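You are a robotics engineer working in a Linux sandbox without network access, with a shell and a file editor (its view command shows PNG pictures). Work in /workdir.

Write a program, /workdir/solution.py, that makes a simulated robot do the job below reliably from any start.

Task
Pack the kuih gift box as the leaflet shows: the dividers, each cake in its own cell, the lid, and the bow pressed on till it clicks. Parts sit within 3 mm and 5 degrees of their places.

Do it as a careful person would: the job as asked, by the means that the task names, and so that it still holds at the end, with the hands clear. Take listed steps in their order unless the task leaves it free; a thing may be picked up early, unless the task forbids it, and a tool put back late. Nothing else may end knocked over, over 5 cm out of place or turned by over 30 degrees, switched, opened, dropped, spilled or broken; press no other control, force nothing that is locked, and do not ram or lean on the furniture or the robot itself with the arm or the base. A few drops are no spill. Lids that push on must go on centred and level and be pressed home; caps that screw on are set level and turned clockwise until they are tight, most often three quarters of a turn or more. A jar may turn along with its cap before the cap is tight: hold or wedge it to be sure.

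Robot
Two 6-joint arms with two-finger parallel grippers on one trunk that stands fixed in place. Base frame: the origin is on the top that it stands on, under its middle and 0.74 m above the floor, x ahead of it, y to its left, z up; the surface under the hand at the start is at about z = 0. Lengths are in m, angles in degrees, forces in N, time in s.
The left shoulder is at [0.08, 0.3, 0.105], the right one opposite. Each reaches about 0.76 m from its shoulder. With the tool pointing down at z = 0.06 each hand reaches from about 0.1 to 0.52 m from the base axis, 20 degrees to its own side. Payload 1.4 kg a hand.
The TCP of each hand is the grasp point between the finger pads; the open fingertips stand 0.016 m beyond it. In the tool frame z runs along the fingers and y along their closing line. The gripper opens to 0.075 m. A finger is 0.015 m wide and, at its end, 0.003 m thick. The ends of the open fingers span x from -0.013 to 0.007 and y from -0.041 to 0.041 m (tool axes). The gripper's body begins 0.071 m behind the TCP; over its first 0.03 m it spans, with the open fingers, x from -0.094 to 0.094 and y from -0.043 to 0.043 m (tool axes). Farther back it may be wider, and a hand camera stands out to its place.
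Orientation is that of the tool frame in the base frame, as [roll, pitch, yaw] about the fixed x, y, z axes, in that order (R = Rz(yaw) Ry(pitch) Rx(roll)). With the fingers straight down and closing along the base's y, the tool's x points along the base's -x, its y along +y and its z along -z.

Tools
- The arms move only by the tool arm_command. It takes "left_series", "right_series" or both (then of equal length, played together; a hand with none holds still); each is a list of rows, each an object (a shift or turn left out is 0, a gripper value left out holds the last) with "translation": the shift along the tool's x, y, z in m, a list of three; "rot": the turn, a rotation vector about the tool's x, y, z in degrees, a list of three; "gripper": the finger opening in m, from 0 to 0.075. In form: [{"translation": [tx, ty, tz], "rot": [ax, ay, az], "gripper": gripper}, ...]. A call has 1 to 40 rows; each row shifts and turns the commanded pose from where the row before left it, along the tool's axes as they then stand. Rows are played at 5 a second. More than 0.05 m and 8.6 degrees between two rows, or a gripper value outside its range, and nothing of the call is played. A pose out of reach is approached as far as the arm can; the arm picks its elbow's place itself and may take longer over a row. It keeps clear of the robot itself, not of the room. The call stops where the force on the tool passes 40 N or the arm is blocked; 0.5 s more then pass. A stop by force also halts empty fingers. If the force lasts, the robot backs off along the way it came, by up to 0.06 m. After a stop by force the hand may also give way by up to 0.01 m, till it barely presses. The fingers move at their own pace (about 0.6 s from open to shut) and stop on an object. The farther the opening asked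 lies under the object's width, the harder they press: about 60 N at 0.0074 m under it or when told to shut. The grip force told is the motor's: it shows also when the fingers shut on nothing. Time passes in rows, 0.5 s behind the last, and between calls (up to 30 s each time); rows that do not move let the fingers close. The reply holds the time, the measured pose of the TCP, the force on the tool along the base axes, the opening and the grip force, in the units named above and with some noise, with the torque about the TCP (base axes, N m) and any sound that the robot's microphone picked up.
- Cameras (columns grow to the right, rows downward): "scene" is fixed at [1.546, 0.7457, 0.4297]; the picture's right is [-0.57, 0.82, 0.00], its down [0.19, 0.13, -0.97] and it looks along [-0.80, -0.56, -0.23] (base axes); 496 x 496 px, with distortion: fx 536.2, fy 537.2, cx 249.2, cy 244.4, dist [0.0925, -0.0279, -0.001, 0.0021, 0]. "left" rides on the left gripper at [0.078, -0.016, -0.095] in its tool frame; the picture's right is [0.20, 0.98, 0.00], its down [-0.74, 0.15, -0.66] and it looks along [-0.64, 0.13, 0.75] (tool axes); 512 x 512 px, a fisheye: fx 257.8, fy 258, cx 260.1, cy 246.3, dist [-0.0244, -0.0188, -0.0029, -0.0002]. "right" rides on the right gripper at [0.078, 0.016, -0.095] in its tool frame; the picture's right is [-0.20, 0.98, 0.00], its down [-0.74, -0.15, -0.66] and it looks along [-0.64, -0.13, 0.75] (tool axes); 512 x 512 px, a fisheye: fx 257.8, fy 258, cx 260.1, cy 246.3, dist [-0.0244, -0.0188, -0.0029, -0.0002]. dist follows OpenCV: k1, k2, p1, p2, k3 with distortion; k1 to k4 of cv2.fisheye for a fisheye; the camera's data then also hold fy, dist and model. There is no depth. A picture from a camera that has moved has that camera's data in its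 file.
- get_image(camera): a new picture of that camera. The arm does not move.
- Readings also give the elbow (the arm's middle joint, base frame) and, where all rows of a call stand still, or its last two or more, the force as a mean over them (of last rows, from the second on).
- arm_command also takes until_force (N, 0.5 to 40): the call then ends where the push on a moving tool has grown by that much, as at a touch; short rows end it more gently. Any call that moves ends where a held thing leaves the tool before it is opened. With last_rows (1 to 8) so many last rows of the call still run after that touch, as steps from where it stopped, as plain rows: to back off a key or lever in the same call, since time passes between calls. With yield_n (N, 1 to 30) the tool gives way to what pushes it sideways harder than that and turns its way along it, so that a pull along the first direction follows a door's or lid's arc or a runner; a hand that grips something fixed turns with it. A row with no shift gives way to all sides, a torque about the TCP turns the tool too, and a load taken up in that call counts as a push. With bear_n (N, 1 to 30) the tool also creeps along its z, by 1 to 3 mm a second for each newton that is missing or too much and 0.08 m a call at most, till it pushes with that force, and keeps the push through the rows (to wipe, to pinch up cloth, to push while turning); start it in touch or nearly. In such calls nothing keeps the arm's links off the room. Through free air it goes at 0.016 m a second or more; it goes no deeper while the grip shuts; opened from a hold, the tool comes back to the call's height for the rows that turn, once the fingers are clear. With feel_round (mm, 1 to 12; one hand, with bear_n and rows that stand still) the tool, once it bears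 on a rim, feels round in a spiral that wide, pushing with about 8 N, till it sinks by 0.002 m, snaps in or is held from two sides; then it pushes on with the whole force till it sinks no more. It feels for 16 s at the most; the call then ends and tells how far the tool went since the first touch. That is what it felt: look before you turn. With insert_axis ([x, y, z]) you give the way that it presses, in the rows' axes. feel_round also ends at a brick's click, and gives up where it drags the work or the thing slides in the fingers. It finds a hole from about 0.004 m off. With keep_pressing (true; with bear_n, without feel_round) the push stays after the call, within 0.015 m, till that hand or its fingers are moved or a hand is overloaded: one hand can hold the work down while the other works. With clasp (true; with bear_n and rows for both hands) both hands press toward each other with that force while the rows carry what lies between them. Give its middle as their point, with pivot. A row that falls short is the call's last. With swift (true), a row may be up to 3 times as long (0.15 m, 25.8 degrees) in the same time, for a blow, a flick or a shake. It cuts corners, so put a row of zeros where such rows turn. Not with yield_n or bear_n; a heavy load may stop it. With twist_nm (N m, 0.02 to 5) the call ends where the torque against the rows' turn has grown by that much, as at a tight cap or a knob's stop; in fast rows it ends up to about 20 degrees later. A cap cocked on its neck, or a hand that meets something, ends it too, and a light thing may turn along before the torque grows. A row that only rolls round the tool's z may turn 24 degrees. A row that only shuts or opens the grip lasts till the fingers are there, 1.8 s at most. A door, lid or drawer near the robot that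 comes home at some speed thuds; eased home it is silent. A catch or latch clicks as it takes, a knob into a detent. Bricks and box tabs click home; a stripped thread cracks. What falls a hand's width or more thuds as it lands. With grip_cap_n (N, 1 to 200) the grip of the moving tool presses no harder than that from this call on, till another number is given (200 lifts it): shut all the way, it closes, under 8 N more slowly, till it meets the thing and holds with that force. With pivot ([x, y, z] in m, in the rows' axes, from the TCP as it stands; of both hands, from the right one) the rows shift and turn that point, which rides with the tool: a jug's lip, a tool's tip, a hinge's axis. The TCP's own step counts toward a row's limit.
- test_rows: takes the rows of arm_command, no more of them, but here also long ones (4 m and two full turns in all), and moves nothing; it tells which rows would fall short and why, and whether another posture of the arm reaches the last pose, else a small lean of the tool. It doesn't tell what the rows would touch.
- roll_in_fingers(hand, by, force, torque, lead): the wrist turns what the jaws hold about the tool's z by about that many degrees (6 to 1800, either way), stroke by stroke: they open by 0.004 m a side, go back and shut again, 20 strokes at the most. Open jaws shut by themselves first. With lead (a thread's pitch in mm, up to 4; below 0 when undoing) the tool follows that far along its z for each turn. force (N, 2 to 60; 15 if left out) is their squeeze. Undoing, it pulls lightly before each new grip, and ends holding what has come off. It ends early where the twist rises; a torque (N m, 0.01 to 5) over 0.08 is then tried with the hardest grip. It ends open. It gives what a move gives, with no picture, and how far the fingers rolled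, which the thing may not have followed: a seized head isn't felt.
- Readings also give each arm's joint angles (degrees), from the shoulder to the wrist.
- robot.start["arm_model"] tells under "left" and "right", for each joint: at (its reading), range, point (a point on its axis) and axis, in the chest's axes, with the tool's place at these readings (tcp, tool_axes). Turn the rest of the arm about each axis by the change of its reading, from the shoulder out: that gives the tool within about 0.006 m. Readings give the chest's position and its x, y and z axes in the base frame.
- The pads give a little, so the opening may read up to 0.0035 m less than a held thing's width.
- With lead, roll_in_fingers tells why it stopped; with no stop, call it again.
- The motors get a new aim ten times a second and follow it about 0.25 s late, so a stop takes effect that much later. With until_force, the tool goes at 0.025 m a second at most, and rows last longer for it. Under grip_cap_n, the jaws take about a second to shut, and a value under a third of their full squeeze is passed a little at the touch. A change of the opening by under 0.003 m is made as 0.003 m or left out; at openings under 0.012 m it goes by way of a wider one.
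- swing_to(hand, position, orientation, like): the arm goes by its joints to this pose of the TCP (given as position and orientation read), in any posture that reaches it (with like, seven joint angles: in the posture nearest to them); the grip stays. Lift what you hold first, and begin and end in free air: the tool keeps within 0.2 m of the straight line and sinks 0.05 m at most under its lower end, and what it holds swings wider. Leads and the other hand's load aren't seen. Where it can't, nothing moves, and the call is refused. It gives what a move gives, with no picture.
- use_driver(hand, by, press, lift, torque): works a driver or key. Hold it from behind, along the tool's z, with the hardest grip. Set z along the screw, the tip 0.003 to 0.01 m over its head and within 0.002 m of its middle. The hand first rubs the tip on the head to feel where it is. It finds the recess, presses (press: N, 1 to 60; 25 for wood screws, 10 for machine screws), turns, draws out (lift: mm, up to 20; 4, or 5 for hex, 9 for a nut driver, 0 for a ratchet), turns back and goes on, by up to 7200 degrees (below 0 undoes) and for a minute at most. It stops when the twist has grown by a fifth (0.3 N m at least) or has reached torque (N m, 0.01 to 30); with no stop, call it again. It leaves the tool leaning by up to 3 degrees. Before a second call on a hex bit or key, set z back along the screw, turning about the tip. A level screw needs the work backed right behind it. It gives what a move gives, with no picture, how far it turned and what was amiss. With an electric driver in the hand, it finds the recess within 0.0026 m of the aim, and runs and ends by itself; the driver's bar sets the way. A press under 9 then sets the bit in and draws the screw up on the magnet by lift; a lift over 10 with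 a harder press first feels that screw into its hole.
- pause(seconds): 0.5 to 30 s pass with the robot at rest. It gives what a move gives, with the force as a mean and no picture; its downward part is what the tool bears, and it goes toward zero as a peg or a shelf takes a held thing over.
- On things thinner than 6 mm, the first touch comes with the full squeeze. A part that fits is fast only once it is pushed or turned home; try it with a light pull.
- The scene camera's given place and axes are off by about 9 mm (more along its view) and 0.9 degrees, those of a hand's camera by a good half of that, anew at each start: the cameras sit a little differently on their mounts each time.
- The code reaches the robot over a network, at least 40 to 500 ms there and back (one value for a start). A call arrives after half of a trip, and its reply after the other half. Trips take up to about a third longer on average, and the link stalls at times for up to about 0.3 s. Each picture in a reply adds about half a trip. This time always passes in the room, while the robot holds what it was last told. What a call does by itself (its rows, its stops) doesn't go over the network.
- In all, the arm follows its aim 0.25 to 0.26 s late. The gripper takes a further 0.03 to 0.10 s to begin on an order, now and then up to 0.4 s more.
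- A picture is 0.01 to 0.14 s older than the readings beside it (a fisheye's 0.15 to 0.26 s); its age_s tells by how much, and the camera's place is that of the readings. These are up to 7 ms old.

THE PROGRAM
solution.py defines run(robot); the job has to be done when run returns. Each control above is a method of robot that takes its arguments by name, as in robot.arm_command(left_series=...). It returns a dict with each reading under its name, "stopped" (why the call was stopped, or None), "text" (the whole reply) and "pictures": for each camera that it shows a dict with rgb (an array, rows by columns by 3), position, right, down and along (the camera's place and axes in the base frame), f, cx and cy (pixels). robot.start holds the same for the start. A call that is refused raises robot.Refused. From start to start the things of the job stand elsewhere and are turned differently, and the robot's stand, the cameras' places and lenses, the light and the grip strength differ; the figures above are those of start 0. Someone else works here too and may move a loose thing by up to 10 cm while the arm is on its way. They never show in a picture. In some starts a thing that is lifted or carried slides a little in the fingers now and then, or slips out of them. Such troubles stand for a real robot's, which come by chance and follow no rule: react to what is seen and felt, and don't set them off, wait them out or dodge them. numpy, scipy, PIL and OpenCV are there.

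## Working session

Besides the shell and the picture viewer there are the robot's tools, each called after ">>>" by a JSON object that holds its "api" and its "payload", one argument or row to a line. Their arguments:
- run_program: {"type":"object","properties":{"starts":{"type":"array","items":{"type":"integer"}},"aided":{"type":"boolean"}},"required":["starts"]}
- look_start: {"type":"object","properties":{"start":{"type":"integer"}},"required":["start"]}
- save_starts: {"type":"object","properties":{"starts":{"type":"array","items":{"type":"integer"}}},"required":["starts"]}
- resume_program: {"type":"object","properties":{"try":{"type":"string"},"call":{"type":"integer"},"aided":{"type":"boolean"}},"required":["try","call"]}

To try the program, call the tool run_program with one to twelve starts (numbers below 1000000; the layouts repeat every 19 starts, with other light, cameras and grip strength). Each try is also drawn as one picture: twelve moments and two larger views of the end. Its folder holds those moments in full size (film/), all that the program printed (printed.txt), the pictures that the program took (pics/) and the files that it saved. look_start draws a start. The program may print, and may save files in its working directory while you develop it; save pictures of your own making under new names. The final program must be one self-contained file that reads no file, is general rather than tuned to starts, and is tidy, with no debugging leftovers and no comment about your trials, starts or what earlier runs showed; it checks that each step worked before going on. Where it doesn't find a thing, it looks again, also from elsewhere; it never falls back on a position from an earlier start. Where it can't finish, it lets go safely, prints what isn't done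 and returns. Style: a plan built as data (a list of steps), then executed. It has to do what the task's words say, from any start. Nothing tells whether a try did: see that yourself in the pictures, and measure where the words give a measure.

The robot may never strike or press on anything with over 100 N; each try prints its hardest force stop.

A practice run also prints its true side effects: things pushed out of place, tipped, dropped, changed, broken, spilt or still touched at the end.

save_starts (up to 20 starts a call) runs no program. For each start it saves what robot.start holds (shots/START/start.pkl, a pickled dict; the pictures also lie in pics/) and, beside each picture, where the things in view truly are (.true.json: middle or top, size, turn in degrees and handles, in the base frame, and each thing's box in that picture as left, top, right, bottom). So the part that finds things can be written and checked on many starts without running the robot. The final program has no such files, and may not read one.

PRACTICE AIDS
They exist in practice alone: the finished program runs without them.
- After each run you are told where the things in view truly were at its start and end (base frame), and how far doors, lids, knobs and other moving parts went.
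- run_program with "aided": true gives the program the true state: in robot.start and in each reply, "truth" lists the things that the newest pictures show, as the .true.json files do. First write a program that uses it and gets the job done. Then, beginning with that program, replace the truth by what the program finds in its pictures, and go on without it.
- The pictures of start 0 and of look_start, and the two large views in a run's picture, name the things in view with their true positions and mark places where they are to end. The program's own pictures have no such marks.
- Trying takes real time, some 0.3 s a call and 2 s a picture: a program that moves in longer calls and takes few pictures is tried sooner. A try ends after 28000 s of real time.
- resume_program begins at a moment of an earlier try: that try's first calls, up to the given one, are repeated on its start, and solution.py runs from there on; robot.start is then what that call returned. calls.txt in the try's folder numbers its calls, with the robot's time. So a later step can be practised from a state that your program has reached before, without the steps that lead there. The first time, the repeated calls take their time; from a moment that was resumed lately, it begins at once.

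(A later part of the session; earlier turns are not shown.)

```bash
cd /workdir/dev && cat src/j_work.py src/k_plan.py
```

```text
# ---------------------------------------------------------------- the work

TRIES = 7
SET_DOWN = spread(1.5, 1.5, 1.5, 1, 1, 2)       # how far a thing may move as the fingers shut on it or let it go
ON_TABLE = spread(2, 2, .3, .1, .1, 1.5)


class Packer(Planner):
    """Does the steps of the plan, and checks each."""

    def confirm(self, arm, *things):
        """Makes sure by a picture that these things are there, and about where they were thought to be."""
        expected = [thing.pose for thing in things]
        self.look(arm, *things)
        for thing, pose in zip(things, expected):
            if thing.seen != self.looks:
                raise Setback(f'the {thing.kind} is not seen', thing)
            if thing.parent is not arm.tool and self.astray(thing, pose, .012, 10 * DEG):
                raise Setback(f'the {thing.kind} is not where it was')

    @staticmethod
    def astray(thing, pose, *limits):
        """Whether a thing is farther from a pose than a distance or an angle, in all turns of its symmetry."""
        turns = len(HOLDS[thing.kind].turns)
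        spin = yaw_of(inv(pose) @ thing.pose)
        return (apart(pose @ about(2, spin - wrap(spin, 2 * np.pi / turns) * (turns < 8)), thing.pose) > limits).any()

    def shift_tool(self, arm, *goals, stride=.01):
        if arm.line(*goals, stride=stride):
            raise Setback('the hand was stopped')

    def lower(self, arm, *goals, within=6 * MM, stride=.004):
        """Lowers a held part slowly, and makes sure that it has not come to rest on something."""
        self.shift_tool(arm, *goals, stride=stride)
        if (arm.pose - goals[-1])[2, 3] > within:
            raise Setback(f'the {arm.held.kind} is caught on its way down')

    def back_off(self, arm):
        """Lifts the tool clear: straight up, or backward too where the reach runs out."""
        upward = raised(arm.pose, .05)
        if arm.strain(arm.joints_for(upward)) < .6:
            self.shift_tool(arm, upward)
        else:
            self.shift_tool(arm, *[raised(arm.pose, *lift) for lift in PICK_LIFTS[1:]], stride=.008)

    @staticmethod
    def grips(arm, hold):
        """Shuts the fingers; tells whether they have a thing of the right width between them."""
        width = arm.grip(hold.shut, hold.force)
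        return .35 * hold.width < width < hold.width + 4 * MM and arm.squeeze > .8

    def seize(self, arm, thing, grasp):
        """Brings the open fingers round a thing, looking on the way, and shuts them."""
        hold, gape = HOLDS[thing.kind], self.gape(thing)
        self.go(self.use(arm), arm.joints_for(raised(thing.pose @ grasp, *PICK_LIFTS[-1])), grip=gape)
        self.confirm(arm, thing)
        self.shift_tool(arm, raised(thing.pose @ grasp, *PICK_LIFTS[1]))
        self.confirm(arm, thing)
        arm.settle(thing.pose @ grasp, MM * (1 + arm.strain(arm.q)))
        if not self.grips(arm, hold):
            arm.grip(gape)
            raise Setback(f'the grip on the {thing.kind} is amiss', thing)
        arm.held, thing.home = thing, arm.pose
        squared = untwist(inv(arm.pose) @ thing.pose @ grasp) * [1, 0, 1, 0, 1, 0]
        thing.put(arm.tool, arm.pose @ twist(squared) @ inv(grasp), np.zeros(6))
        self.belief.loosen(thing, .6 * thing.play())

    def release(self, arm, parent, spare=8 * MM):
        thing, arm.held = arm.held, None
        thing.put(parent, thing.pose, SET_DOWN)
        arm.grip(HOLDS[thing.kind].width + spare)

    def lay_flat(self, thing, doubt, parent=None):
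        pose = thing.pose
        thing.put(parent, flat(*pose[:2, 3], yaw_of(pose), self.level(thing.kind, pose)), doubt)

    def stage(self, steps):
        """Slides the box by its wall to where these steps are in good reach."""
        stand = self.stand(steps)
        if stand:
            path, arm, grasp, relabel = stand
            if (apart(path[0], path[-1]) > (.02, 2 * DEG)).any():
                self.seize(arm, self.box, grasp)
                self.shift_tool(arm, *raised(path[1:] @ grasp, 1.5 * MM), path[-1] @ grasp, stride=.012)
                self.release(arm, None, 14 * MM)
                self.lay_flat(self.box, ON_TABLE)
                self.back_off(arm)
                self.confirm(arm, self.box)
            self.box.relabel(relabel)

    def draw_lid(self):
        """Draws the lid nearer with the shut fingertips bearing lightly on its top."""
        haul = self.haul()
        if haul is None:
            raise Setback('the lid is out of reach', self.lid)
        arm, poses, path = haul
        self.go(self.use(arm), arm.joints_for(raised(poses[0], *PICK_LIFTS[-1])), grip=0)
        self.confirm(arm, self.lid)
        self.shift_tool(arm, raised(poses[0], *PICK_LIFTS[1]), raised(poses[0], -6 * MM))
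        self.lid.put(None, path[-1], ROUGH)
        self.shift_tool(arm, *raised(poses[1:], -9 * MM), stride=.008)
        self.back_off(arm)
        self.inspect(self.lid)

    def bearing(self, way, offset):
        """The tool pose that has the held part at its place, but for an offset in the place's axes."""
        return self.seat(way.thing, way.place) @ offset @ inv(way.thing.local)

    def seat(self, thing, place):
        """A place in the base frame; the bow's goes by the lid as it truly sits."""
        pose = self.box.pose @ place
        return frame(apply(self.lid.pose, [(0, 0, STUD_FOOT)])[0], pose[:3, :3]) if thing is self.bow else pose

    def set_cake(self, way):
        arm = way.arm
        self.shift_tool(arm, self.bearing(way, shift(z=.04)))
        self.confirm(arm, way.thing, self.box)
        self.lower(arm, self.bearing(way, shift(z=.038)), self.bearing(way, shift(z=.005)), stride=.008)
        arm.settle(self.bearing(way, shift(z=.003)), .7 * MM)
        arm.line(self.bearing(way, shift(z=-MM)))
        self.release(arm, self.box)
        self.lay_flat(way.thing, ON_TABLE, self.box)

    def slot_divider(self, way):
        """Dips the far end in behind the rim, leads it to the far wall and lowers the near end after it."""
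        arm, ahead = way.arm, -np.sign(way.grasp[0, 0])

        def pose(height, along, dip):
            far_end = shift(ahead * LENGTH / 2)
            return self.bearing(way, shift(ahead * along, 0, height - FLOOR) @ far_end @ about(1, ahead * dip * DEG) @ inv(far_end))

        self.shift_tool(arm, pose(.05, -.009, 2), pose(.036, -.009, 4.5))
        for height in (.033, .032):
            self.confirm(arm, way.thing, self.box)
            arm.settle(pose(height, -.009, 4.5), MM, .12)
        heights = FLOOR + np.arange(0, .011, MM)
        q = arm.joints_for(np.array([pose(height, 0, 0) for height in heights]))
        low = heights[np.argmax(np.r_[self.room(arm, q, .011)[:-1] > MM, True])]
        self.shift_tool(arm, pose(.032, .002, 4.5), stride=.004)
        self.lower(arm, pose(.031, .003, 0), pose(.02, .003, 0))
        self.lower(arm, pose(low - 2 * MM, .002, 0), within=7 * MM)
        self.release(arm, self.box)
        way.thing.put(self.box, self.box.pose @ way.place, IN_SLOTS)

    def press_on(self, way):
        """Lowers the lid or the bow onto its seat, centred and level; the lid is pressed home as it is held."""
        arm, under = way.arm, self.lid if way.thing is self.bow else self.box
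        self.shift_tool(arm, self.bearing(way, shift(z=.024)))
        for height in (.019, .018):
            self.confirm(arm, way.thing, under)
            arm.settle(self.bearing(way, shift(z=height)), .7 * MM, way.thing.shape.radius)
        self.shift_tool(arm, self.bearing(way, shift(z=.004)), stride=.004)
        self.clicked = arm.press(15 if way.thing is self.lid else 2) and way.thing is self.bow
        self.release(arm, self.box, 12 * MM)

    def click_bow(self):
        """Presses on the bow's top with the shut fingertips till it clicks."""
        top = lambda: apply(self.bow.pose, [(0, 0, self.bow.shape.high[2])])[0]
        arm, pose = self.poke(top())
        self.go(self.use(arm), arm.joints_for(raised(pose, .03)))
        arm.grip(0, 20)
        self.confirm(arm, self.bow, self.lid)
        pose = frame(top() - (pose @ [.003, 0, .0145, 0])[:3], pose[:3, :3])
        arm.settle(raised(pose, .005))
        self.shift_tool(arm, pose)
        self.clicked = arm.press(37)
        self.back_off(arm)
        self.look(arm, self.bow, self.lid)

    def sits(self, step, within=2.2 * MM):
        """Whether the step's part is seen at its place; before saying no, looks again from elsewhere."""
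        thing = self.packed.get(step)
        if thing is None or thing.parent is not self.box:
            return False
        for again in (False, True):
            if again or thing.seen != self.looks or step.family == 'divider':
                self.inspect(thing)
            if step.family == 'divider':
                ends = apply(inv(self.box.pose @ step.place) @ thing.pose, brick((-.085, .085), [0], [HEIGHT]))
                if (abs(ends[:, 1:] - [0, HEIGHT]) < 3.5 * MM).all():
                    thing.put(self.box, self.box.pose @ step.place, SNUG)
                    return True
            elif not self.astray(thing, self.seat(thing, step.place), within, 3.5 * DEG):
                return True
        return False

    def choose(self, step, ahead):
        """A way to do a step; the lid or the box is first brought within reach where that is needed."""
        way = self.way(step)
        if step.kind == 'lid' and self.lid.parent is None and not (way and way.cost < 1.5):
            self.draw_lid()
            way = self.way(step)
        if way is None:
            self.stage([step] + [later for later in ahead if later.family == step.family])
            way = self.way(step)
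        if way is None:
            raise Setback(f'there is no way to take the {step.kind} to its place', *self.spares(step))
        return way

    def bring(self, step, way):
        """Takes a part and brings it to its place."""
        arm, thing = way.arm, way.thing
        if arm.held is None:
            self.seize(arm, thing, way.grasp)
            self.packed[step] = thing
            self.back_off(arm)
            self.confirm(arm, thing)
        self.go(self.use(arm), arm.joints_for(self.bearing(way, shift(z=PUT_LIFTS[-1][0]))))
        self.confirm(arm, thing, self.lid if thing is self.bow else self.box)
        dict(divider=self.slot_divider, cake=self.set_cake, lid=self.press_on, bow=self.press_on)[step.family](way)
        self.back_off(arm)
        self.look(arm, thing, *[self.box] * (not self.covered(self.box)))

    def pack(self, step, ahead):
        """Does a step, unless it is done, and checks it."""
        within = dict(lid=3.5, bow=3.5).get(step.kind, 2.2) * MM
        if not self.sits(step, within):
            self.bring(step, self.choose(step, ahead))
            if not self.sits(step, within):
                raise Setback(f'the {step.kind} does not sit right')
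        if step.kind == 'bow' and not self.clicked:
            self.click_bow()
            if not (self.clicked and self.sits(step, within)):
                raise Setback('the bow has not clicked home')

    def recover(self, doubted):
        """Gets the hands clear after a setback, and looks for what is in doubt."""
        for arm in self.arms:
            thing = arm.held
            if thing is self.box:
                self.release(arm, None, 14 * MM)
                self.lay_flat(thing, ON_TABLE)
            elif thing and not self.grips(arm, HOLDS[thing.kind]):
                arm.held, doubted = None, {thing, *doubted}
                self.lay_flat(thing, ROUGH)
            if arm.pose[2, 3] < .07:
                self.back_off(arm)
        for thing in doubted:
            arm = self.holder(thing)
            if arm:
                self.park(arm)
                if self.look(arm, thing):
                    continue
                self.put_back(arm)
            self.inspect(thing)

    def put_back(self, arm):
        """Returns a held part to where it was taken from."""
        thing = arm.held
        self.go(self.use(arm), arm.joints_for(raised(thing.home, *PICK_LIFTS[-1])))
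        self.shift_tool(arm, *[raised(thing.home, *lift) for lift in PICK_LIFTS[1::-1]], stride=.004)
        self.release(arm, None)
        self.lay_flat(thing, 3 * ON_TABLE)
        self.back_off(arm)

    def persist(self, job, *details):
        """Does a job, and takes it up afresh after a setback."""
        doubted = None
        for self.setbacks in range(TRIES):
            try:
                if doubted is not None:
                    self.recover(doubted)
                return job(*details)
            except (Setback, self.robot.Refused) as setback:
                print('Setback:', setback)
                doubted = getattr(setback, 'doubted', ())
        raise Setback('too many setbacks')

    def do(self, plan, k):
        step, ahead = plan[k], plan[k + 1:]
        if step.family in ('divider', 'cake') and step.family != plan[k - 1].family:
            self.persist(self.stage, [step] + [later for later in ahead if later.family == step.family])
        for earlier in plan[:k] * (step.kind == 'lid'):
            if earlier.family == 'cake':
                self.persist(self.pack, earlier, [])
        self.persist(self.pack, step, ahead)

    def let_go(self):
        """Puts back what a hand still holds, and tucks both arms in."""
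        for arm in self.arms:
            try:
                self.persist(self.withdraw, arm)
            except Setback:
                print(f'The {arm.side} arm could not be tucked in.')

    def withdraw(self, arm):
        if arm.held:
            self.put_back(arm)
        if arm.pose[2, 3] < .07:
            self.back_off(arm)
        self.park(arm)
# ---------------------------------------------------------------- the plan

@dataclass(eq=False)
class Step:
    """One part of the leaflet: its picture's number, the kind of part and its place in the box's axes."""
    picture: int
    kind: str
    place: np.ndarray

    @property
    def family(self):
        return self.kind.split()[-1]


def in_cell(picture, tint, column, row):
    return Step(picture, tint + ' cake', shift(column * PITCH, row * PITCH, FLOOR))


PLAN = [
    Step(2, 'yellow divider', flat(0, PITCH / 2, 0, FLOOR)),
    Step(2, 'yellow divider', flat(0, -PITCH / 2, 0, FLOOR)),
    Step(3, 'white divider', flat(PITCH / 2, 0, np.pi / 2, FLOOR)),
    Step(3, 'white divider', flat(-PITCH / 2, 0, np.pi / 2, FLOOR)),
    in_cell(4, 'yellow', 1, 1), in_cell(4, 'pink', 0, 1), in_cell(4, 'blue', -1, 1),
    in_cell(5, 'red', 0, 0), in_cell(5, 'green', 1, 0), in_cell(5, 'green', -1, 0),
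    in_cell(6, 'blue', 1, -1), in_cell(6, 'pink', 0, -1), in_cell(6, 'yellow', -1, -1),
    Step(7, 'lid', shift(z=LID_SEAT)),
    Step(8, 'bow', shift(z=LID_SEAT + STUD_FOOT)),
]


def run(robot):
    packer, left = Packer(robot), list(PLAN)
    try:
        packer.rise()
        packer.persist(packer.survey)
        for k in range(len(PLAN)):
            packer.do(PLAN, k)
            left.pop(0)
    except Setback as setback:
        print(f'Gave up: {setback}. Not done:', ', '.join(f'{step.kind} (picture {step.picture})' for step in left))
    packer.let_go()
    if not left:
        print('The box is packed.')
```

```bash
cd /workdir/dev && cat src/h_moves.py src/i_ways.py
```

```text
# ---------------------------------------------------------------- getting about

def leaning(tilt):
    """The tool pointing down and ahead along x, tilted by so many degrees from upright."""
    return about(1, np.pi - np.asarray(tilt) * DEG)


def raised(poses, up, back=0.):
    return shift(z=up) @ poses @ shift(z=-back)


def stance(arm, heading, out, up, tilt):
    """The posture with the TCP at this heading (degrees), distance and height from the arm's base."""
    return arm.chain.joints(frame(arm.chain.base) @ about(2, np.asarray(heading) * DEG) @ shift(out, 0, up) @ leaning(tilt))


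TUCKED = (.2, .32, 45)
# Where each hand looks from when things are sought: heading toward the other arm, distance, height, tilt.
LOOKOUTS = [(0, .22, .32, 45), (35, .28, .25, 22), (65, .27, .25, 22), (35, .3, .32, 50), (-10, .28, .25, 22)]
FAR_LOOKOUTS = [(heading, out, up, tilt) for out, up, tilt in ((.45, .2, 40), (.3, .17, 10), (.56, .16, 45))
                for heading in (20, 45, -5, 70, -30, 90)]
TRAVEL = np.array([.45, .35, .3, .2, .15, .1])      # roughly how far each joint carries the hand (m a radian)


class Mover(World):
    """Moves the arms so that they keep clear of everything."""

    def __init__(self, robot):
        super().__init__(robot)
        self.dice = np.random.default_rng(1)

    def room(self, arm, q, opening=None, but=(), load=None, alone=False):
        """The least gap between the arm in each posture, with its load, and anything else."""
        balls, other = arm.balls(q, opening), self.other(arm)
        hand, own = balls[..., :-9, :], balls[..., -9:-6, :]
        balls = np.delete(balls, -9, -2)
        if load is not None:
            balls = np.concatenate([carry(arm.flange.pose_at(q) @ load[1], load[0].bulk.balls), balls], -2)
        theirs = other.balls(other.q)[np.r_[0, 1, -25:0]]
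        gaps = [(balls[..., 2] - balls[..., 3]).min(-1), TRUNK.gap(np.eye(4), np.delete(balls, [-8, -7], -2))]
        for some, more, spare in [(hand, own, .01)] + [(balls[..., ::2, :], theirs, .05)] * (not alone):
            apart = norm(some[..., :, None, :3] - more[..., None, :, :3]) - some[..., 3:] - more[..., None, :, 3]
            gaps.append(apart.min((-1, -2)) - spare)
        for thing in self.found(arm.held, *but):
            gaps.append(thing.bulk.gap(thing.pose, balls) - .008 * (thing is self.leaflet))
        return np.min(gaps, 0)

    def route(self, arm, goal, margin=.014):
        """The shortest clear way to a posture over straight stretches of the joints, or None."""
        load = arm.held and (arm.held, arm.held.local)
        ends = np.array([arm.q, goal])
        tools, rooms = arm.flange.pose_at(ends), self.room(arm, ends, load=load)
        lifted = [arm.joints_for(raised(tools, up, back)) for up, back in ((.02, .02), (.04, 0), (.05, .05), (.1, .05), (.15, .15))]
        headings = np.sort(ends[:, 0]) / DEG + [-40, 40]
        drawn = stance(arm, *self.dice.uniform([headings[0], .2, .1, 10], [headings[1], .55, .35, 55], (40, 4)).T)
        drawn[:, 4:] = self.dice.random((40, 1)) * ends[self.dice.integers(2, size=40), 4:]
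        stops = np.concatenate([*lifted, stance(arm, ends[:, 0] / DEG, *TUCKED), drawn])
        stops = stops[np.isfinite(arm.strain(stops))]
        stops = np.r_[ends, stops[self.room(arm, stops, load=load) > margin]]
        lengths = norm((stops[:, None] - stops) * TRAVEL) + .03
        checked = set()
        while True:
            before = dijkstra(lengths, indices=1, return_predecessors=True)[1]
            if before[0] < 0:
                return None
            way = [0]
            while way[-1] != 1:
                way.append(before[way[-1]])
            for a, b in set(zip(way, way[1:])) - checked:
                q = np.linspace(stops[a], stops[b], int(lengths[a, b] / .012) + 2)
                away = norm(arm.flange.pose_at(q)[:, None, :3, 3] - tools[:, :3, 3])
                if (self.room(arm, q, load=load) < np.minimum((rooms - MM + .15 * away).min(1), margin)).any():
                    lengths[a, b] = lengths[b, a] = 0
                    break
                checked.add((a, b))
            else:
                return stops[way[1:]]

    def go(self, arm, goal, grip=None):
        """Travels to a posture."""
        way = self.route(arm, goal)
        if way is None:
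            raise Setback('no clear way')
        for q in way:
            if arm.follow([q], .025 if arm.held else .04, free=True, grip=grip):
                raise Setback('the arm was stopped on its way')

    def park(self, arm):
        """Tucks an arm in, turned away from the other one."""
        q = stance(arm, np.array([40, 25, 10, -5, -20, -35]) * np.sign(arm.chain.base[1]), *TUCKED)
        q = q[np.argmax(np.minimum(self.room(arm, q), .025))]
        if norm(q - arm.q) > .1:
            self.go(arm, q)

    def use(self, arm):
        """Gets the other arm out of this one's way."""
        self.park(self.other(arm))
        return arm

    def rise(self):
        """Lifts both hands from where they start, before anything is known of the table."""
        for arm in self.arms:
            arm.follow([stance(arm, arm.q[0] / DEG, *place) for place in ((.33, .2, 15), (.22, .32, 45))], .04)

    def complete(self):
        return all(thing.found and not thing.missed for thing in self.things)

    def scan(self, lookouts, done):
        """Looks from one lookout after the other until done says so."""
        for arm in self.arms:
            for k, (heading, *place) in enumerate(lookouts):
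                q = stance(arm, -heading * np.sign(arm.chain.base[1]), *place)
                if done():
                    return True
                if np.isfinite(arm.strain(q)) and self.room(arm, q, .075) > .02 and self.route(arm, q) is not None:
                    self.go(arm, q, grip=(.075, .05, .03, .015)[k % 4])
                    self.look(arm)
            self.go(arm, stance(arm, 0, *TUCKED))
        return done()

    def vantages(self, arm, point):
        """Postures from which this hand's camera has the point in free view, the best first."""
        heading = np.arctan2(*(point - arm.chain.base)[1::-1])
        turn, tilt, far = self.dice.uniform([-40, 0, .2], [40, 55, .5], (300, 3)).T
        poses = (frame(point) @ about(2, heading + turn * DEG) @ leaning(tilt)
                 @ frame(far[:, None] * [.25, 0, -.97] - arm.camera.local[:3, 3]))
        q = arm.joints_for(poses)
        cost = arm.strain(q) + 8 * far + tilt / 60 + self.dice.random(300) * .5
        best = np.argsort(cost)[:min(40, np.isfinite(cost).sum())]
        best = best[self.room(arm, q[best]) > .025]
        return [(cost[k], arm, q[k]) for k in best]

    def inspect(self, thing):
        """Looks at a thing from close by, from elsewhere if need be, and at last all over the table."""
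        for _ in range(3):
            choices = [choice for arm in self.arms for choice in self.vantages(arm, thing.pose[:3, 3])[:1]]
            if choices:
                _, arm, q = min(choices, key=lambda choice: choice[0])
                self.go(self.use(arm), q)
                if self.look(arm, thing):
                    return
        thing.missed = True
        if not any(self.scan(lookouts, lambda: not thing.missed) for lookouts in (LOOKOUTS, FAR_LOOKOUTS)):
            raise Setback(f'the {thing.kind} is nowhere to be seen')

    def survey(self):
        """Finds everything, and learns on the way how the arms and cameras truly stand."""
        self.scan(LOOKOUTS, lambda: False)
        if self.leaflet.found:
            self.scan(FAR_LOOKOUTS, lambda: all(thing.found for thing in self.things))
        missing = [thing.kind for thing in self.things if not thing.found]
        if missing:
            raise Setback('not found: ' + ', '.join(missing))
# ---------------------------------------------------------------- choosing grips

def pinch(x, low, tilt):
    """The tool in a thing's axes, its pads at x and its lowest point at low (mm), tilted by so many degrees."""
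    rise = 9 * np.sin(abs(tilt) * DEG) + 8 * np.cos(tilt * DEG)
    return shift(x * MM, 0, (low + rise) * MM) @ leaning(tilt) @ shift(2 * MM, 0, -6 * MM)


def fingertip(tilt):
    """The tool, tilted by so many degrees, with the end of its shut fingers at the origin."""
    return leaning(tilt) @ shift(-np.minimum(3 + np.asarray(tilt) / 3, 6.5) * MM, 0, -14.5 * MM)


class Hold:
    """The ways to grip a kind of thing: variants (tool pose, cost), each in all turns of the thing's symmetry."""

    def __init__(self, turns, variants, width, spare, force, shut=0):
        poses, costs = zip(*variants)
        self.turns = about(2, np.arange(turns) * 2 * np.pi / turns)[:, None]
        self.grasps = self.turns @ np.array(poses)
        self.costs, self.width, self.spare, self.force = np.array(costs), width * MM, spare * MM, force
        self.shut = shut * MM


def upright(low, tilts, cost=0):
    return [(pinch(0, low, tilt), cost + ((tilt - 12) / 30) ** 2) for tilt in tilts]


CAKE_TILTS = (-8, 2, 12, 20, 28, 35, 42)
DIVIDER = Hold(2, [(pinch(x, 12.5, tilt), (tilt / 50) ** 4 + max(-x - 50 + tilt / 3, 0) ** 2 / 1500)
                   for x in (-77, -70, -62, -54, -46, -8) for tilt in (0, 10, 20, 28, 35, 41, 46, 50, 53, 55)], 3, 14, 200)
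HOLDS = {
    'yellow divider': DIVIDER,
    'white divider': DIVIDER,
    **{tint + ' cake': Hold(4, upright(6, CAKE_TILTS) + upright(13, CAKE_TILTS, 1.5), 32, 18, 4.5, 27)
       for tint in ('pink', 'yellow', 'blue', 'green')},
    'red cake': Hold(24, upright(4.5, CAKE_TILTS), 35, 18, 4.5, 28.5),
    'lid': Hold(4, [(about(2, turn * DEG) @ pose, cost) for turn in range(0, 90, 15)
                    for pose, cost in upright(19.5, (0, 10, 18, 25, 32, 38, 44))], 15.6, 22, 200),
    'bow': Hold(24, upright(13, CAKE_TILTS), 45, 17, 3, 36),
    'box': Hold(4, [(shift(0, 91.5 * MM) @ about(2, turn) @ pinch(x, 23, tilt), (tilt / 45) ** 2 + abs(x) / 150)
                    for turn in (0, np.pi) for x in (-59, 0, 59) for tilt in (0, 12, 24, 36, 46)], 3, 18, 30),
}
PICK_LIFTS = ((0, 0), (.012, .003), (.028, .028))       # up and back along the tool: at the thing, above it, hovering
PUT_LIFTS = ((0, 0), (.05, 0))


@dataclass
class Way:
    """One way to do a step: the arm, the thing, the tool in the thing's axes and the thing's place in the box."""
    cost: float
    arm: Arm
    thing: Thing
    grasp: np.ndarray
    place: np.ndarray


class Planner(Mover):
    """Weighs the grips by reach and by room."""

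    def __init__(self, robot):
        super().__init__(robot)
        self.packed, self.clicked, self.setbacks = {}, False, 0

    def gape(self, thing):
        """How far the fingers open to take a thing; in a cell there is less room."""
        hold = HOLDS[thing.kind]
        return hold.width + hold.spare / (2 if thing.family == 'cake' and self.level(thing.kind, thing.pose) == FLOOR else 1)

    def efforts(self, arm, poses, lifts, opening=None, but=()):
        """The cost of having the tool at each pose and above it; room counts if an opening is given."""
        q = arm.joints_for(np.array([raised(poses, *lift) for lift in lifts]))
        cost = arm.strain(q).max(0)
        able = np.isfinite(cost)
        if opening and able.any():
            room = self.room(arm, q[:, able], opening, but, alone=True).min(0)
            cost[able] += np.where(room > MM, 3 * MM / np.maximum(room, MM), np.inf)
        return cost

    def grasps(self, thing):
        """The tool's possible poses in a thing's axes, by turn and variant; a held thing has but one variant."""
        hold = HOLDS[thing.kind]
        return hold.turns @ inv(thing.local) if self.holder(thing) else hold.grasps

    def picks(self, arm, thing, but=()):
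        hold = HOLDS[thing.kind]
        if self.holder(thing):
            return np.where((np.arange(len(hold.turns))[:, None] == 0) & (arm.held is thing), 0, np.inf)
        under = [self.rack] * ('divider' in thing.kind) + [self.tray] * ('cake' in thing.kind)
        return hold.costs + self.efforts(arm, thing.pose @ hold.grasps, PICK_LIFTS, self.gape(thing), (thing, *under, *but))

    def puts(self, arm, step, boxes, but=None):
        places = boxes @ raised(step.place, .008 * ('divider' in step.kind))
        poses = places[..., None, None, :, :] @ self.grasps(self.spares(step)[0])
        return self.efforts(arm, poses, PUT_LIFTS, but and HOLDS[step.kind].width + 5 * MM, but)

    def spares(self, step):
        """The parts that may serve for a step: the one that it has begun with, or else those not yet packed."""
        if step in self.packed:
            return [self.packed[step]]
        return [thing for thing in self.found(*self.packed.values()) if thing.kind == step.kind]

    def way(self, step, things=None):
        """The best way to do a step with the box where it stands, or None."""
        best, grasps = None, self.grasps(self.spares(step)[0])
        for arm, thing in itertools.product(self.arms, things or self.spares(step)):
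            picks = self.picks(arm, thing)
            if np.isfinite(picks).any():
                puts = self.puts(arm, step, self.box.pose, (thing,))
                costs = picks.min(0) + puts.min(0) + .3 * norm(arm.pose[:3, 3] - thing.pose[:3, 3])
                k = (costs + self.dice.random(len(costs)) * max(self.setbacks - 1, 0)).argmin()
                if costs[k] < (best.cost if best else np.inf):
                    grasp = grasps[picks[:, k].argmin(), k]
                    best = Way(costs[k], arm, thing, grasp, step.place @ grasps[puts[:, k].argmin(), k] @ inv(grasp))
        return best

    def contents(self):
        return [thing for thing in self.found() if thing.parent is self.box]

    def footing(self, plan, poses, half=97):
        """The least room round a square footprint at each pose."""
        points = np.concatenate([square(half, 0, 7), brick((-half, half), (-half, half), [0]), square(55, 0), square(18, 0, 1)])
        return View.sample(plan, self.cells(apply(poses, points * MM))).min(-1)

    def slide(self, thing, goal, plan):
        """A way for a flat thing over the table to a goal, as a stack of poses, or None."""
        start, parts = thing.pose, np.linspace(0, 1, 13)
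        corners = [goal, frame(goal[:3, 3], start[:3, :3]), frame(start[:3, 3], goal[:3, :3])]
        for corner in corners:
            poses = np.r_[between(start, corner, parts), between(corner, goal, parts[1:])]
            room = self.footing(plan, poses)
            if (room >= np.minimum(room[0] - 2 * MM, .008)).all():
                return poses

    def drag(self, poses):
        """The best arm and grip on the box's wall to lead it through these poses, or None."""
        hold, choices = HOLDS['box'], []
        grasps, inside = hold.grasps.reshape(-1, 4, 4), self.contents()
        for arm in (arm for arm in self.arms if arm.held is None):
            cost = self.picks(arm, self.box).ravel() + arm.strain(arm.joints_for(poses[:, None] @ grasps)).max(0)
            choices += [(cost[k], arm, grasps[k]) for k in np.argsort(cost)[:8] if np.isfinite(cost[k])]
        for _, arm, grasp in sorted(choices, key=lambda choice: choice[0]):
            q = arm.joints_for(np.r_[poses @ grasp, [raised(poses[-1] @ grasp, *PICK_LIFTS[-1])]])
            if np.isfinite(arm.strain(q)).all() and self.room(arm, q, .02, (self.box, *inside), alone=True).min() > 6 * MM:
                return arm, grasp

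    def haul(self):
        """How best to draw the lid nearer with the fingertips on its top: the arm, its poses and the lid's, or None."""
        lid, choices = self.lid, []
        here, plan, parts = lid.local, self.floor_plan(lid), np.linspace(0, 1, 9)
        for arm, turn, far in itertools.product(self.arms, np.arange(-45, 46, 15) * DEG, np.arange(.05, .25, .03)):
            heading = np.arctan2(*(here[:3, 3] - arm.chain.base)[1::-1])
            pull = -about(2, heading + turn)[:3, 0]
            path = frame(parts[:, None] * far * pull) @ here
            room = self.footing(plan, path)
            if (room >= np.minimum(room[0] - 2 * MM, .012)).all():
                lid.local = path[-1]
                choices.append((min(self.picks(arm, lid).min(), 20) + 20 * max(norm(path[-1, :3, 3] - arm.chain.base) - .6, 0)
                                + 3 * far + abs(turn), arm, heading, pull, path))
                lid.local = here
        for _, arm, heading, pull, path in sorted(choices, key=lambda choice: choice[0]):
            spots = path[:, :3, 3] + pull * min(.078 / abs(pull @ here[:3, :2]).max(), .1) + [0, 0, LID_TOP]
            for first, last in itertools.combinations_with_replacement((20, 30, 38, 45, 50, 55), 2):
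                poses = frame(spots) @ about(2, heading) @ fingertip(last + (first - last) * parts)
                q = arm.joints_for(np.r_[poses, raised(poses[[0, -1]], *PICK_LIFTS[-1])])
                if arm.strain(q).max() < 1 and self.room(arm, q, 0, (lid,), alone=True).min() > 7 * MM:
                    return arm, poses, path

    def poke(self, point):
        """The best arm and tool pose to press on a point from above."""
        tilts, choices = np.arange(0, 50, 5), []
        for arm in self.arms:
            poses = frame(point) @ about(2, np.arctan2(*(point - arm.chain.base)[1::-1])) @ fingertip(tilts)
            costs = self.efforts(arm, poses, ((-.01, 0), (.04, 0))) + tilts / 30 + norm(arm.pose[:3, 3] - point)
            choices.append((costs.min(), arm, poses[costs.argmin()]))
        return min(choices, key=lambda choice: choice[0])[1:]

    def ease(self, steps):
        """What these steps cost on average with the box where it stands; the first of them has to be possible."""
        total = 0
        for step in steps:
            ways = [self.way(step, [thing]) for thing in self.spares(step)]
            costs = [way.cost if way else 20 for way in ways]
            if step is steps[0] and min(costs) >= 20:
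                return np.inf
            total += np.mean(costs)
        return total / len(steps)

    def stand(self, steps):
        """A better stand for the box, with its way there and the grip for it; None if it is well where it is."""
        box, plan = self.box, self.floor_plan(self.box)
        here, now, inside = box.local, self.ease(steps), self.contents()
        if now < 2:
            return None
        spots = GRID[::4, ::4][plan[::4, ::4] > .1]
        spots = spots[norm(spots - here[:2, 3]) < .4]
        turns = np.arange(-90, 90, 15)[:, None] * DEG
        poses = flat(*spots.T, yaw_of(here) + turns).reshape(-1, 4, 4)
        poses = poses[self.footing(plan, poses) > .012]
        turned = abs(wrap(yaw_of(poses) - yaw_of(here), 2 * np.pi if inside else np.pi / 2))
        fuss = .5 + norm(poses[:, :2, 3] - here[:2, 3]) + .15 * turned
        rough = fuss.copy()
        for step in steps:
            costs = np.full((len(self.spares(step)), len(poses)), 20.)
            for arm in self.arms:
                picks = np.array([self.picks(arm, thing, (box,)).min(0) for thing in self.spares(step)])
                if np.isfinite(picks).any():
                    costs = np.minimum(costs, (picks[:, None] + self.puts(arm, step, poses).min(1)).min(-1))
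            rough += costs.mean(0) / len(steps)
        best, tried = None, 0
        for k in np.argsort(rough):
            if rough[k] > now - .1 or tried > (12 if best else 80):
                break
            if not np.isfinite(rough[k]):
                continue
            relabel = 0 if inside else np.round((yaw_of(poses[k]) - yaw_of(here)) / (np.pi / 2)) * np.pi / 2
            goal = poses[k] @ about(2, -relabel)
            path = self.slide(box, goal, plan)
            if path is None:
                continue
            tried += 1
            rough[(norm(poses[:, :2, 3] - goal[:2, 3]) < .03) & (abs(wrap(yaw_of(poses) - yaw_of(poses[k]))) < .3)] = np.inf
            box.local = poses[k]
            cost = self.ease(steps) + fuss[k]
            box.local = here
            grip = cost < now and self.drag(path)
            if grip:
                now, best = cost, (path, *grip, relabel)
        return best
```

```bash
cd /workdir/dev && cat src/d_belief.py src/e_eye.py; cat xg.py; cat xf.py; cat res.sh lg.sh
```

```text
# ---------------------------------------------------------------- what is known

class Belief:
    """One Kalman filter over the errors of both arms, their cameras and the places of all things."""

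    def __init__(self):
        self.cover, self.members = np.zeros((0, 0)), []

    def join(self, member, sigma):
        known = len(self.cover)
        self.cover = np.pad(self.cover, (0, len(sigma)))
        self.members.append(member)
        member.slot = slice(known, len(self.cover))
        self.loosen(member, sigma)

    def loosen(self, member, sigma, keep=1.):
        """Adds doubt to a member's part of the state; keep is how much of the old error lasts."""
        self.cover[member.slot] *= keep
        self.cover[:, member.slot] *= keep
        self.cover[member.slot, member.slot] += covariance(sigma)

    def fuse(self, J, weight, pull):
        """Takes in a measurement of J @ state that is given in information form."""
        PJ = self.cover @ J.T
        gain = PJ @ np.linalg.inv(np.eye(len(J)) + weight @ J @ PJ)
        self.cover = self.cover - gain @ weight @ PJ.T
        self.cover = (self.cover + self.cover.T) / 2
        for member in self.members:
            member.correct(gain[member.slot] @ pull)


class Node:
    """A pose that is held relative to a parent node (None: the robot's base frame)."""

    def __init__(self, belief, parent, local, sigma):
        self.belief, self.parent, self.local = belief, parent, local
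        belief.join(self, sigma)

    @property
    def pose(self):
        return self.local if self.parent is None else self.parent.pose @ self.local

    def jacobian(self):
        """How the node moves, as a twist in the base frame, with each number of the filter's state."""
        J = np.zeros((6, len(self.belief.cover))) if self.parent is None else self.parent.jacobian()
        J[:, self.slot] += adjoint(self.pose)
        return J

    def correct(self, change):
        self.local = self.local @ twist(change)

    def relabel(self, turn):
        """Turns the node's axes about their z, as a symmetric thing allows."""
        cover, A = self.belief.cover, adjoint(about(2, -turn))
        self.local = self.local @ about(2, turn)
        cover[self.slot] = A @ cover[self.slot]
        cover[:, self.slot] = cover[:, self.slot] @ A.T

    def put(self, parent, pose, sigma):
        """Starts afresh at this pose in the base frame, riding on another parent."""
        self.parent, self.local = parent, pose if parent is None else inv(parent.pose) @ pose
        self.belief.loosen(self, sigma, keep=0)


class Chain:
    """An arm's nominal kinematics, in closed form and for stacks of poses.

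    Joints: heading, shoulder (from upright), elbow (from straight), wrist pitch, wrist yaw, roll.
    """

    def __init__(self, model, chest):
        joints = [0, 1, 3, 4, 5, 6]
        points, axes = np.array(model['point'])[joints] + chest, np.array(model['axis'])[joints]
        tool = frame(np.array(model['tcp']) + chest, np.array(model['tool_axes']).T)
        wrist = points[5] + axes[5] * ((points[4] - points[5]) @ axes[5])
        self.base = points[0] * [1, 1, 0]
        self.shoulder = np.array([norm((points[1] - points[0])[:2]), points[1, 2]])
        self.lengths = norm(np.diff([*points[1:4], wrist], axis=0))
        self.tip = (tool[:3, 3] - wrist) @ tool[:3, :3]
        sense = np.sign([axes[0, 2], 1, 1, 1, axes[4] @ tool[:3, 0], axes[5] @ tool[:3, 2]])
        travel = (np.array(model['range']).T - model['at'])[:, joints] * DEG
        self.low, self.high = np.sort(self.joints(tool) + sense * travel, axis=0)

    def joints(self, tool):
        """The joint angles for a tool pose; the elbow is straight (0) where it is out of reach."""
        wrist = tool[..., :3, 3] - tool[..., :3, :3] @ self.tip - self.base
        heading = np.arctan2(wrist[..., 1], wrist[..., 0])
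        M = about(2, -heading) @ tool
        pitch = np.arctan2(M[..., 0, 2], M[..., 2, 2]) % (2 * np.pi)
        upper, fore, last = self.lengths
        r = norm(wrist[..., :2]) - self.shoulder[0] - last * np.sin(pitch)
        z = wrist[..., 2] - self.shoulder[1] - last * np.cos(pitch)
        elbow = np.arccos(np.clip((r * r + z * z - upper ** 2 - fore ** 2) / (2 * upper * fore), -1, 1))
        lean = np.arctan2(r, z) - np.arctan2(fore * np.sin(elbow), upper + fore * np.cos(elbow))
        return np.stack([heading, lean, elbow, pitch - lean - elbow, -np.arcsin(np.clip(M[..., 1, 2], -1, 1)),
                         np.arctan2(M[..., 1, 0], M[..., 1, 1])], -1)

    def links(self, q):
        """The places of the shoulder, the elbow and the two wrist joints."""
        angles = np.cumsum(q[..., 1:4], -1)
        steps = self.lengths[:, None] * np.stack([np.sin(angles), np.cos(angles)], -1)
        r, z = np.moveaxis(self.shoulder + np.tri(4, 3, -1) @ steps, -1, 0)
        return self.base + np.stack([r * np.cos(q[..., :1]), r * np.sin(q[..., :1]), z], -1)

    def tool(self, q):
        turn = about(2, q[..., 0]) @ about(1, q[..., 1:4].sum(-1)) @ about(0, q[..., 4]) @ about(2, q[..., 5])
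        return frame(self.links(q)[..., 3, :]) @ turn @ frame(self.tip)

    def loads(self, q):
        """The weight's torque on each joint (N m), roughly."""
        links, heading = self.links(q), np.stack([np.cos(q[..., 0]), np.sin(q[..., 0])], -1)
        hand = apply(self.tool(q), [(-.03, 0, -.09)])
        r = (np.concatenate([links, hand], -2)[..., :2] * heading[..., None, :]).sum(-1)
        weights = np.array([0, 10, 7, 6, 7])
        return np.stack([(r[..., k + 1:] - r[..., k:k + 1]) @ weights[k + 1:] for k in range(3)], -1)


class Flange:
    """The tool as it truly stands for given motor angles: joint offsets, sag and a shifted base."""

    LASH = .08 * DEG

    def __init__(self, belief, chain, q):
        self.chain, self.q, self.lash = chain, q, 0.
        self.base = Node(belief, None, frame(chain.base + [.0028, 0, -.0018]) @ about(1, -.75 * DEG),
                         spread(2, 2, 2, .2, .2, .1))
        self.errors = np.array([0, .2, -.3, 0, 0, 0, .05, .055, .3]) * DEG
        belief.join(self, np.array([.5, .4, .4, 2.8, 1.5, 1.8, .03, .03, .1]) * DEG)
        # The arm is set up so that joint offsets leave the TCP in place when it points down at mid reach.
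        middle = chain.joints(frame(chain.base + [.33, 0, .1]) @ about(1, np.pi))
        self.pinned = (chain.tool(middle + 1e-6 * np.eye(6)) - chain.tool(middle))[:, :3, 3].T / 1e-6

    def correct(self, change):
        self.errors = self.errors + change

    def bent(self, q):
        """True minus read joint angles."""
        return self.errors[:6] + (self.errors[6:] * self.chain.loads(q)) @ np.eye(3, 6, 1) + self.lash * np.eye(6)[0]

    def mounting(self):
        return self.base.pose @ frame(-self.chain.base - self.pinned @ self.errors[:6])

    def pose_at(self, q):
        return self.mounting() @ self.chain.tool(q + self.bent(q))

    def joints_for(self, pose):
        q = self.chain.joints(inv(self.mounting()) @ pose)
        return q - self.bent(q - self.bent(q))

    @property
    def pose(self):
        return self.pose_at(self.q)

    def jacobian(self):
        poses = self.mounting() @ self.chain.tool(self.q + self.bent(self.q) + 1e-6 * np.eye(7, 6, -1))
        screws = untwist(poses[1:] @ inv(poses[0])).T / 1e-6
        J = self.base.jacobian()
        J[:, self.slot] = np.c_[screws - np.eye(6, 3) @ self.pinned, screws[:, 1:4] * self.chain.loads(self.q)]
        return J
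IN_PADS = spread(3, .4, 3, .5, 3, .5)           # how far a held thing may slide unnoticed, in the tool's axes


class Thing(Node):
    """A thing on the table. Its pose counts once it is found; it is missed while it is not seen where it was."""

    def __init__(self, belief, kind):
        super().__init__(belief, None, np.eye(4), np.zeros(6))
        self.kind, self.shape, self.bulk = kind, SHAPES[kind], BULKS[kind]
        self.found, self.missed, self.seen, self.merit = False, False, None, 0.
        self.family = kind.split()[-1]
        self.period = PERIODS.get(kind, 90) * DEG

    def put(self, parent, pose, sigma):
        super().put(parent, pose, sigma)
        self.shape = (TOPS if isinstance(parent, Thing) and self.kind in TOPS else SHAPES)[self.kind]

    def play(self):
        """The ways in which a held thing may slide in the pads, in its own axes; the lid may also spin."""
        return np.c_[adjoint(inv(self.local)) * IN_PADS, spread(.3, .3, .3, .1, .1, 3 * (self.kind == 'lid')) * np.eye(6)]

    def squeeze(self, opening):
        """A cake or the bow gives way between the pads."""
        if self.family in ('cake', 'bow'):
            shape = SHAPES[self.kind]
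            self.shape = shape.squeezed(self.local[1, :3], np.clip(opening / 2 / shape.high[1], .5, 1))


GROUND = Shape([('table', brick((-1500, 1500), (-1500, 1500), (-10, 0)))])
WOBBLE = spread(.6, .6, .6, .15, .15, .15)      # what the arm's model leaves unexplained in a new posture
BLUR = spread(.25, .25, .25, .12, .12, .12)     # what a match gets wrong however clear the picture is
NUDGE = spread(3, 3, .3, .1, .1, 3)             # how far a resting thing may have been pushed unnoticed


class Eye:
    """One hand's tool and camera as nodes of the filter."""

    def __init__(self, belief, side, start):
        self.belief, self.side = belief, side
        self.chain = Chain(start['arm_model'][side], np.round(start['chest position'], 3))
        picture = start['pictures'][side]
        axes = np.array([picture['right'], picture['down'], picture['along']]).T
        read = self.told(start)
        self.flange = Flange(belief, self.chain, self.chain.joints(read))
        self.tool = Node(belief, self.flange, np.eye(4), WOBBLE)
        mount = inv(read) @ frame(picture['position'], Rotation.from_matrix(axes).as_matrix())
        self.camera = Node(belief, self.tool, mount, spread(3.5, 3.5, 3.5, .5, .5, .5))
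        self.opening, self.balance, self.view = start[side + '_width'], PALETTE[0], None

    def told(self, reply):
        turn = Rotation.from_euler('xyz', reply[self.side + '_orientation'], degrees=True)
        return frame(reply[self.side + '_position'], turn.as_matrix())

    def moved(self, q):
        """Takes in new motor angles: the gears' play changes sides and the unexplained error fades."""
        flange, change = self.flange, q - self.flange.q
        flange.q, flange.lash = q, np.clip(flange.lash - change[0], -flange.LASH, flange.LASH)
        keep = np.exp(-norm(change) / .6)
        self.tool.local = twist(keep * untwist(self.tool.local))
        self.belief.loosen(self.tool, WOBBLE * np.sqrt(1 - keep ** 2), keep)

    def take(self, picture, empty):
        """Makes a picture the current view; empty fingers in it tell how the camera sits."""
        self.view = View(picture, self.camera.pose, self.balance)
        self.balance, hand = self.view.balance, hand_shape(round(self.opening / MM * 2) / 2)
        self.fingers = None
        if empty:
            self.fingers = match = self.match(self.tool, hand, [], spread(.3, .3, .3, .1, .1, .1))
            if match.share > .5:
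                self.accept(self.tool, match, spread(.5, .3, .5, .5, .5, .5))
        self.view.cover(hand, inv(self.camera.local))

    def relation(self, node):
        """How a node's pose as the camera sees it depends on the filter's state."""
        return adjoint(inv(node.pose)) @ (node.jacobian() - self.camera.jacobian())

    def scene(self, things):
        seen_from = inv(self.camera.pose)
        return [(GROUND, seen_from)] + [(thing.shape, seen_from @ thing.pose) for thing in things]

    def match(self, node, shape, others, slack):
        J = self.relation(node)
        doubt = J @ self.belief.cover @ J.T + covariance(slack)
        return Match(self.view, shape, inv(self.camera.pose) @ node.pose, doubt, self.scene(others))

    def accept(self, node, match, blur=BLUR, slack=None):
        """Feeds a match to the filter. One that disagrees with it is put down to the thing having moved."""
        J, soften = self.relation(node), np.linalg.inv(np.eye(6) + match.weight * blur ** 2)
        weight, pull = soften @ match.weight, soften @ match.pull
        doubt = J @ self.belief.cover @ J.T
        scaled = np.linalg.solve(np.eye(6) + weight @ doubt, pull)
        rest = match.offset - doubt @ scaled
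        match.surprise = scaled @ doubt @ scaled + rest @ weight @ rest
        if slack is not None and match.surprise > 20:
            self.belief.loosen(node, slack)
        self.belief.fuse(J, weight, pull)
import sys;sys.path.insert(0,'/workdir/dev')
from harness import *
def job(W):
    cakes=[t for t in W.things if t.family=='cake']
    for i,thing in enumerate(cakes):
      try:
        hold=HOLDS[thing.kind];c=[(W.picks(a,thing),a) for a in W.arms];p,arm=min(c,key=lambda x:x[0].min());grasp=hold.grasps[np.unravel_index(p.argmin(),p.shape)]
        W.go(W.use(arm), arm.joints_for(raised(thing.pose @ grasp, *PICK_LIFTS[-1])), grip=hold.width + hold.spare)
        W.look(arm, thing)
        W.go(W.use(arm), arm.joints_for(raised(thing.pose @ grasp, *PICK_LIFTS[-1])), grip=hold.width + hold.spare)
        W.shift_tool(arm, raised(thing.pose @ grasp, *PICK_LIFTS[1]))
        W.look(arm, thing)
        arm.settle(thing.pose @ grasp, MM * (1 + arm.strain(arm.q)))
        out=[];p=arm.pose
        def note(r):out.append('%.1f/%.1f%s'%(arm.opening*1e3,arm.squeeze,'!' if r else ''))
        for rep in range(9):
            arm.send(arm.aim[None],grip=hold.width+(6+rep/3)*MM,grip_cap_n=200)
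            note(arm.send(arm.aim[None].repeat(5,0),grip=hold.width-(2.8+1.4*('red' in thing.kind))*MM,grip_cap_n=7.8))
            if rep%3==0:note(arm.line(raised(p,.02),p))
            out.append('|')
        arm.grip(hold.width+hold.spare)
        print(i%2,thing.kind[:3],*out)
        W.back_off(arm)
      except Setback as e:print(thing.kind,e)
def run(robot):main(robot,job,resume='028_start0/ck_0.pkl')
import sys;sys.path.insert(0,'/workdir/dev')
from harness import *
def job(W):
    try:W.rise();W.persist(W.survey);steps(W,range(15));print('ALL DONE')
    except Setback as e:print('GAVE UP',e);ck(W,'fail')
    W.let_go()
def run(robot):main(robot,job)
#!/bin/bash
# res.sh RUN k0 [k1]: builds a solution that resumes at step k0
cd /workdir/dev; sed "s/RUN/$1/; s/K0/$2/g; s/K1/${3:-15}/" xr.py > /tmp/xr.py; python3 build.py /tmp/xr.py; grep "CK $2 " ../runs/$1/log.txt
#!/bin/bash
# lg.sh RUN from-pattern n : compact log
sed 's/ miss.*//; s/stopped in row \([0-9]*\) ([a-z ]*): the held thing left the tool.*/LEFT@\1/; s/; the commanded pose.*//; s/lag \[[^]]*\] //; s/  */ /g; s/\[ /[/g' ../runs/$1/log.txt | grep -A${3:-30} -m1 -- "$2" | cut -c1-${W:-150}
```

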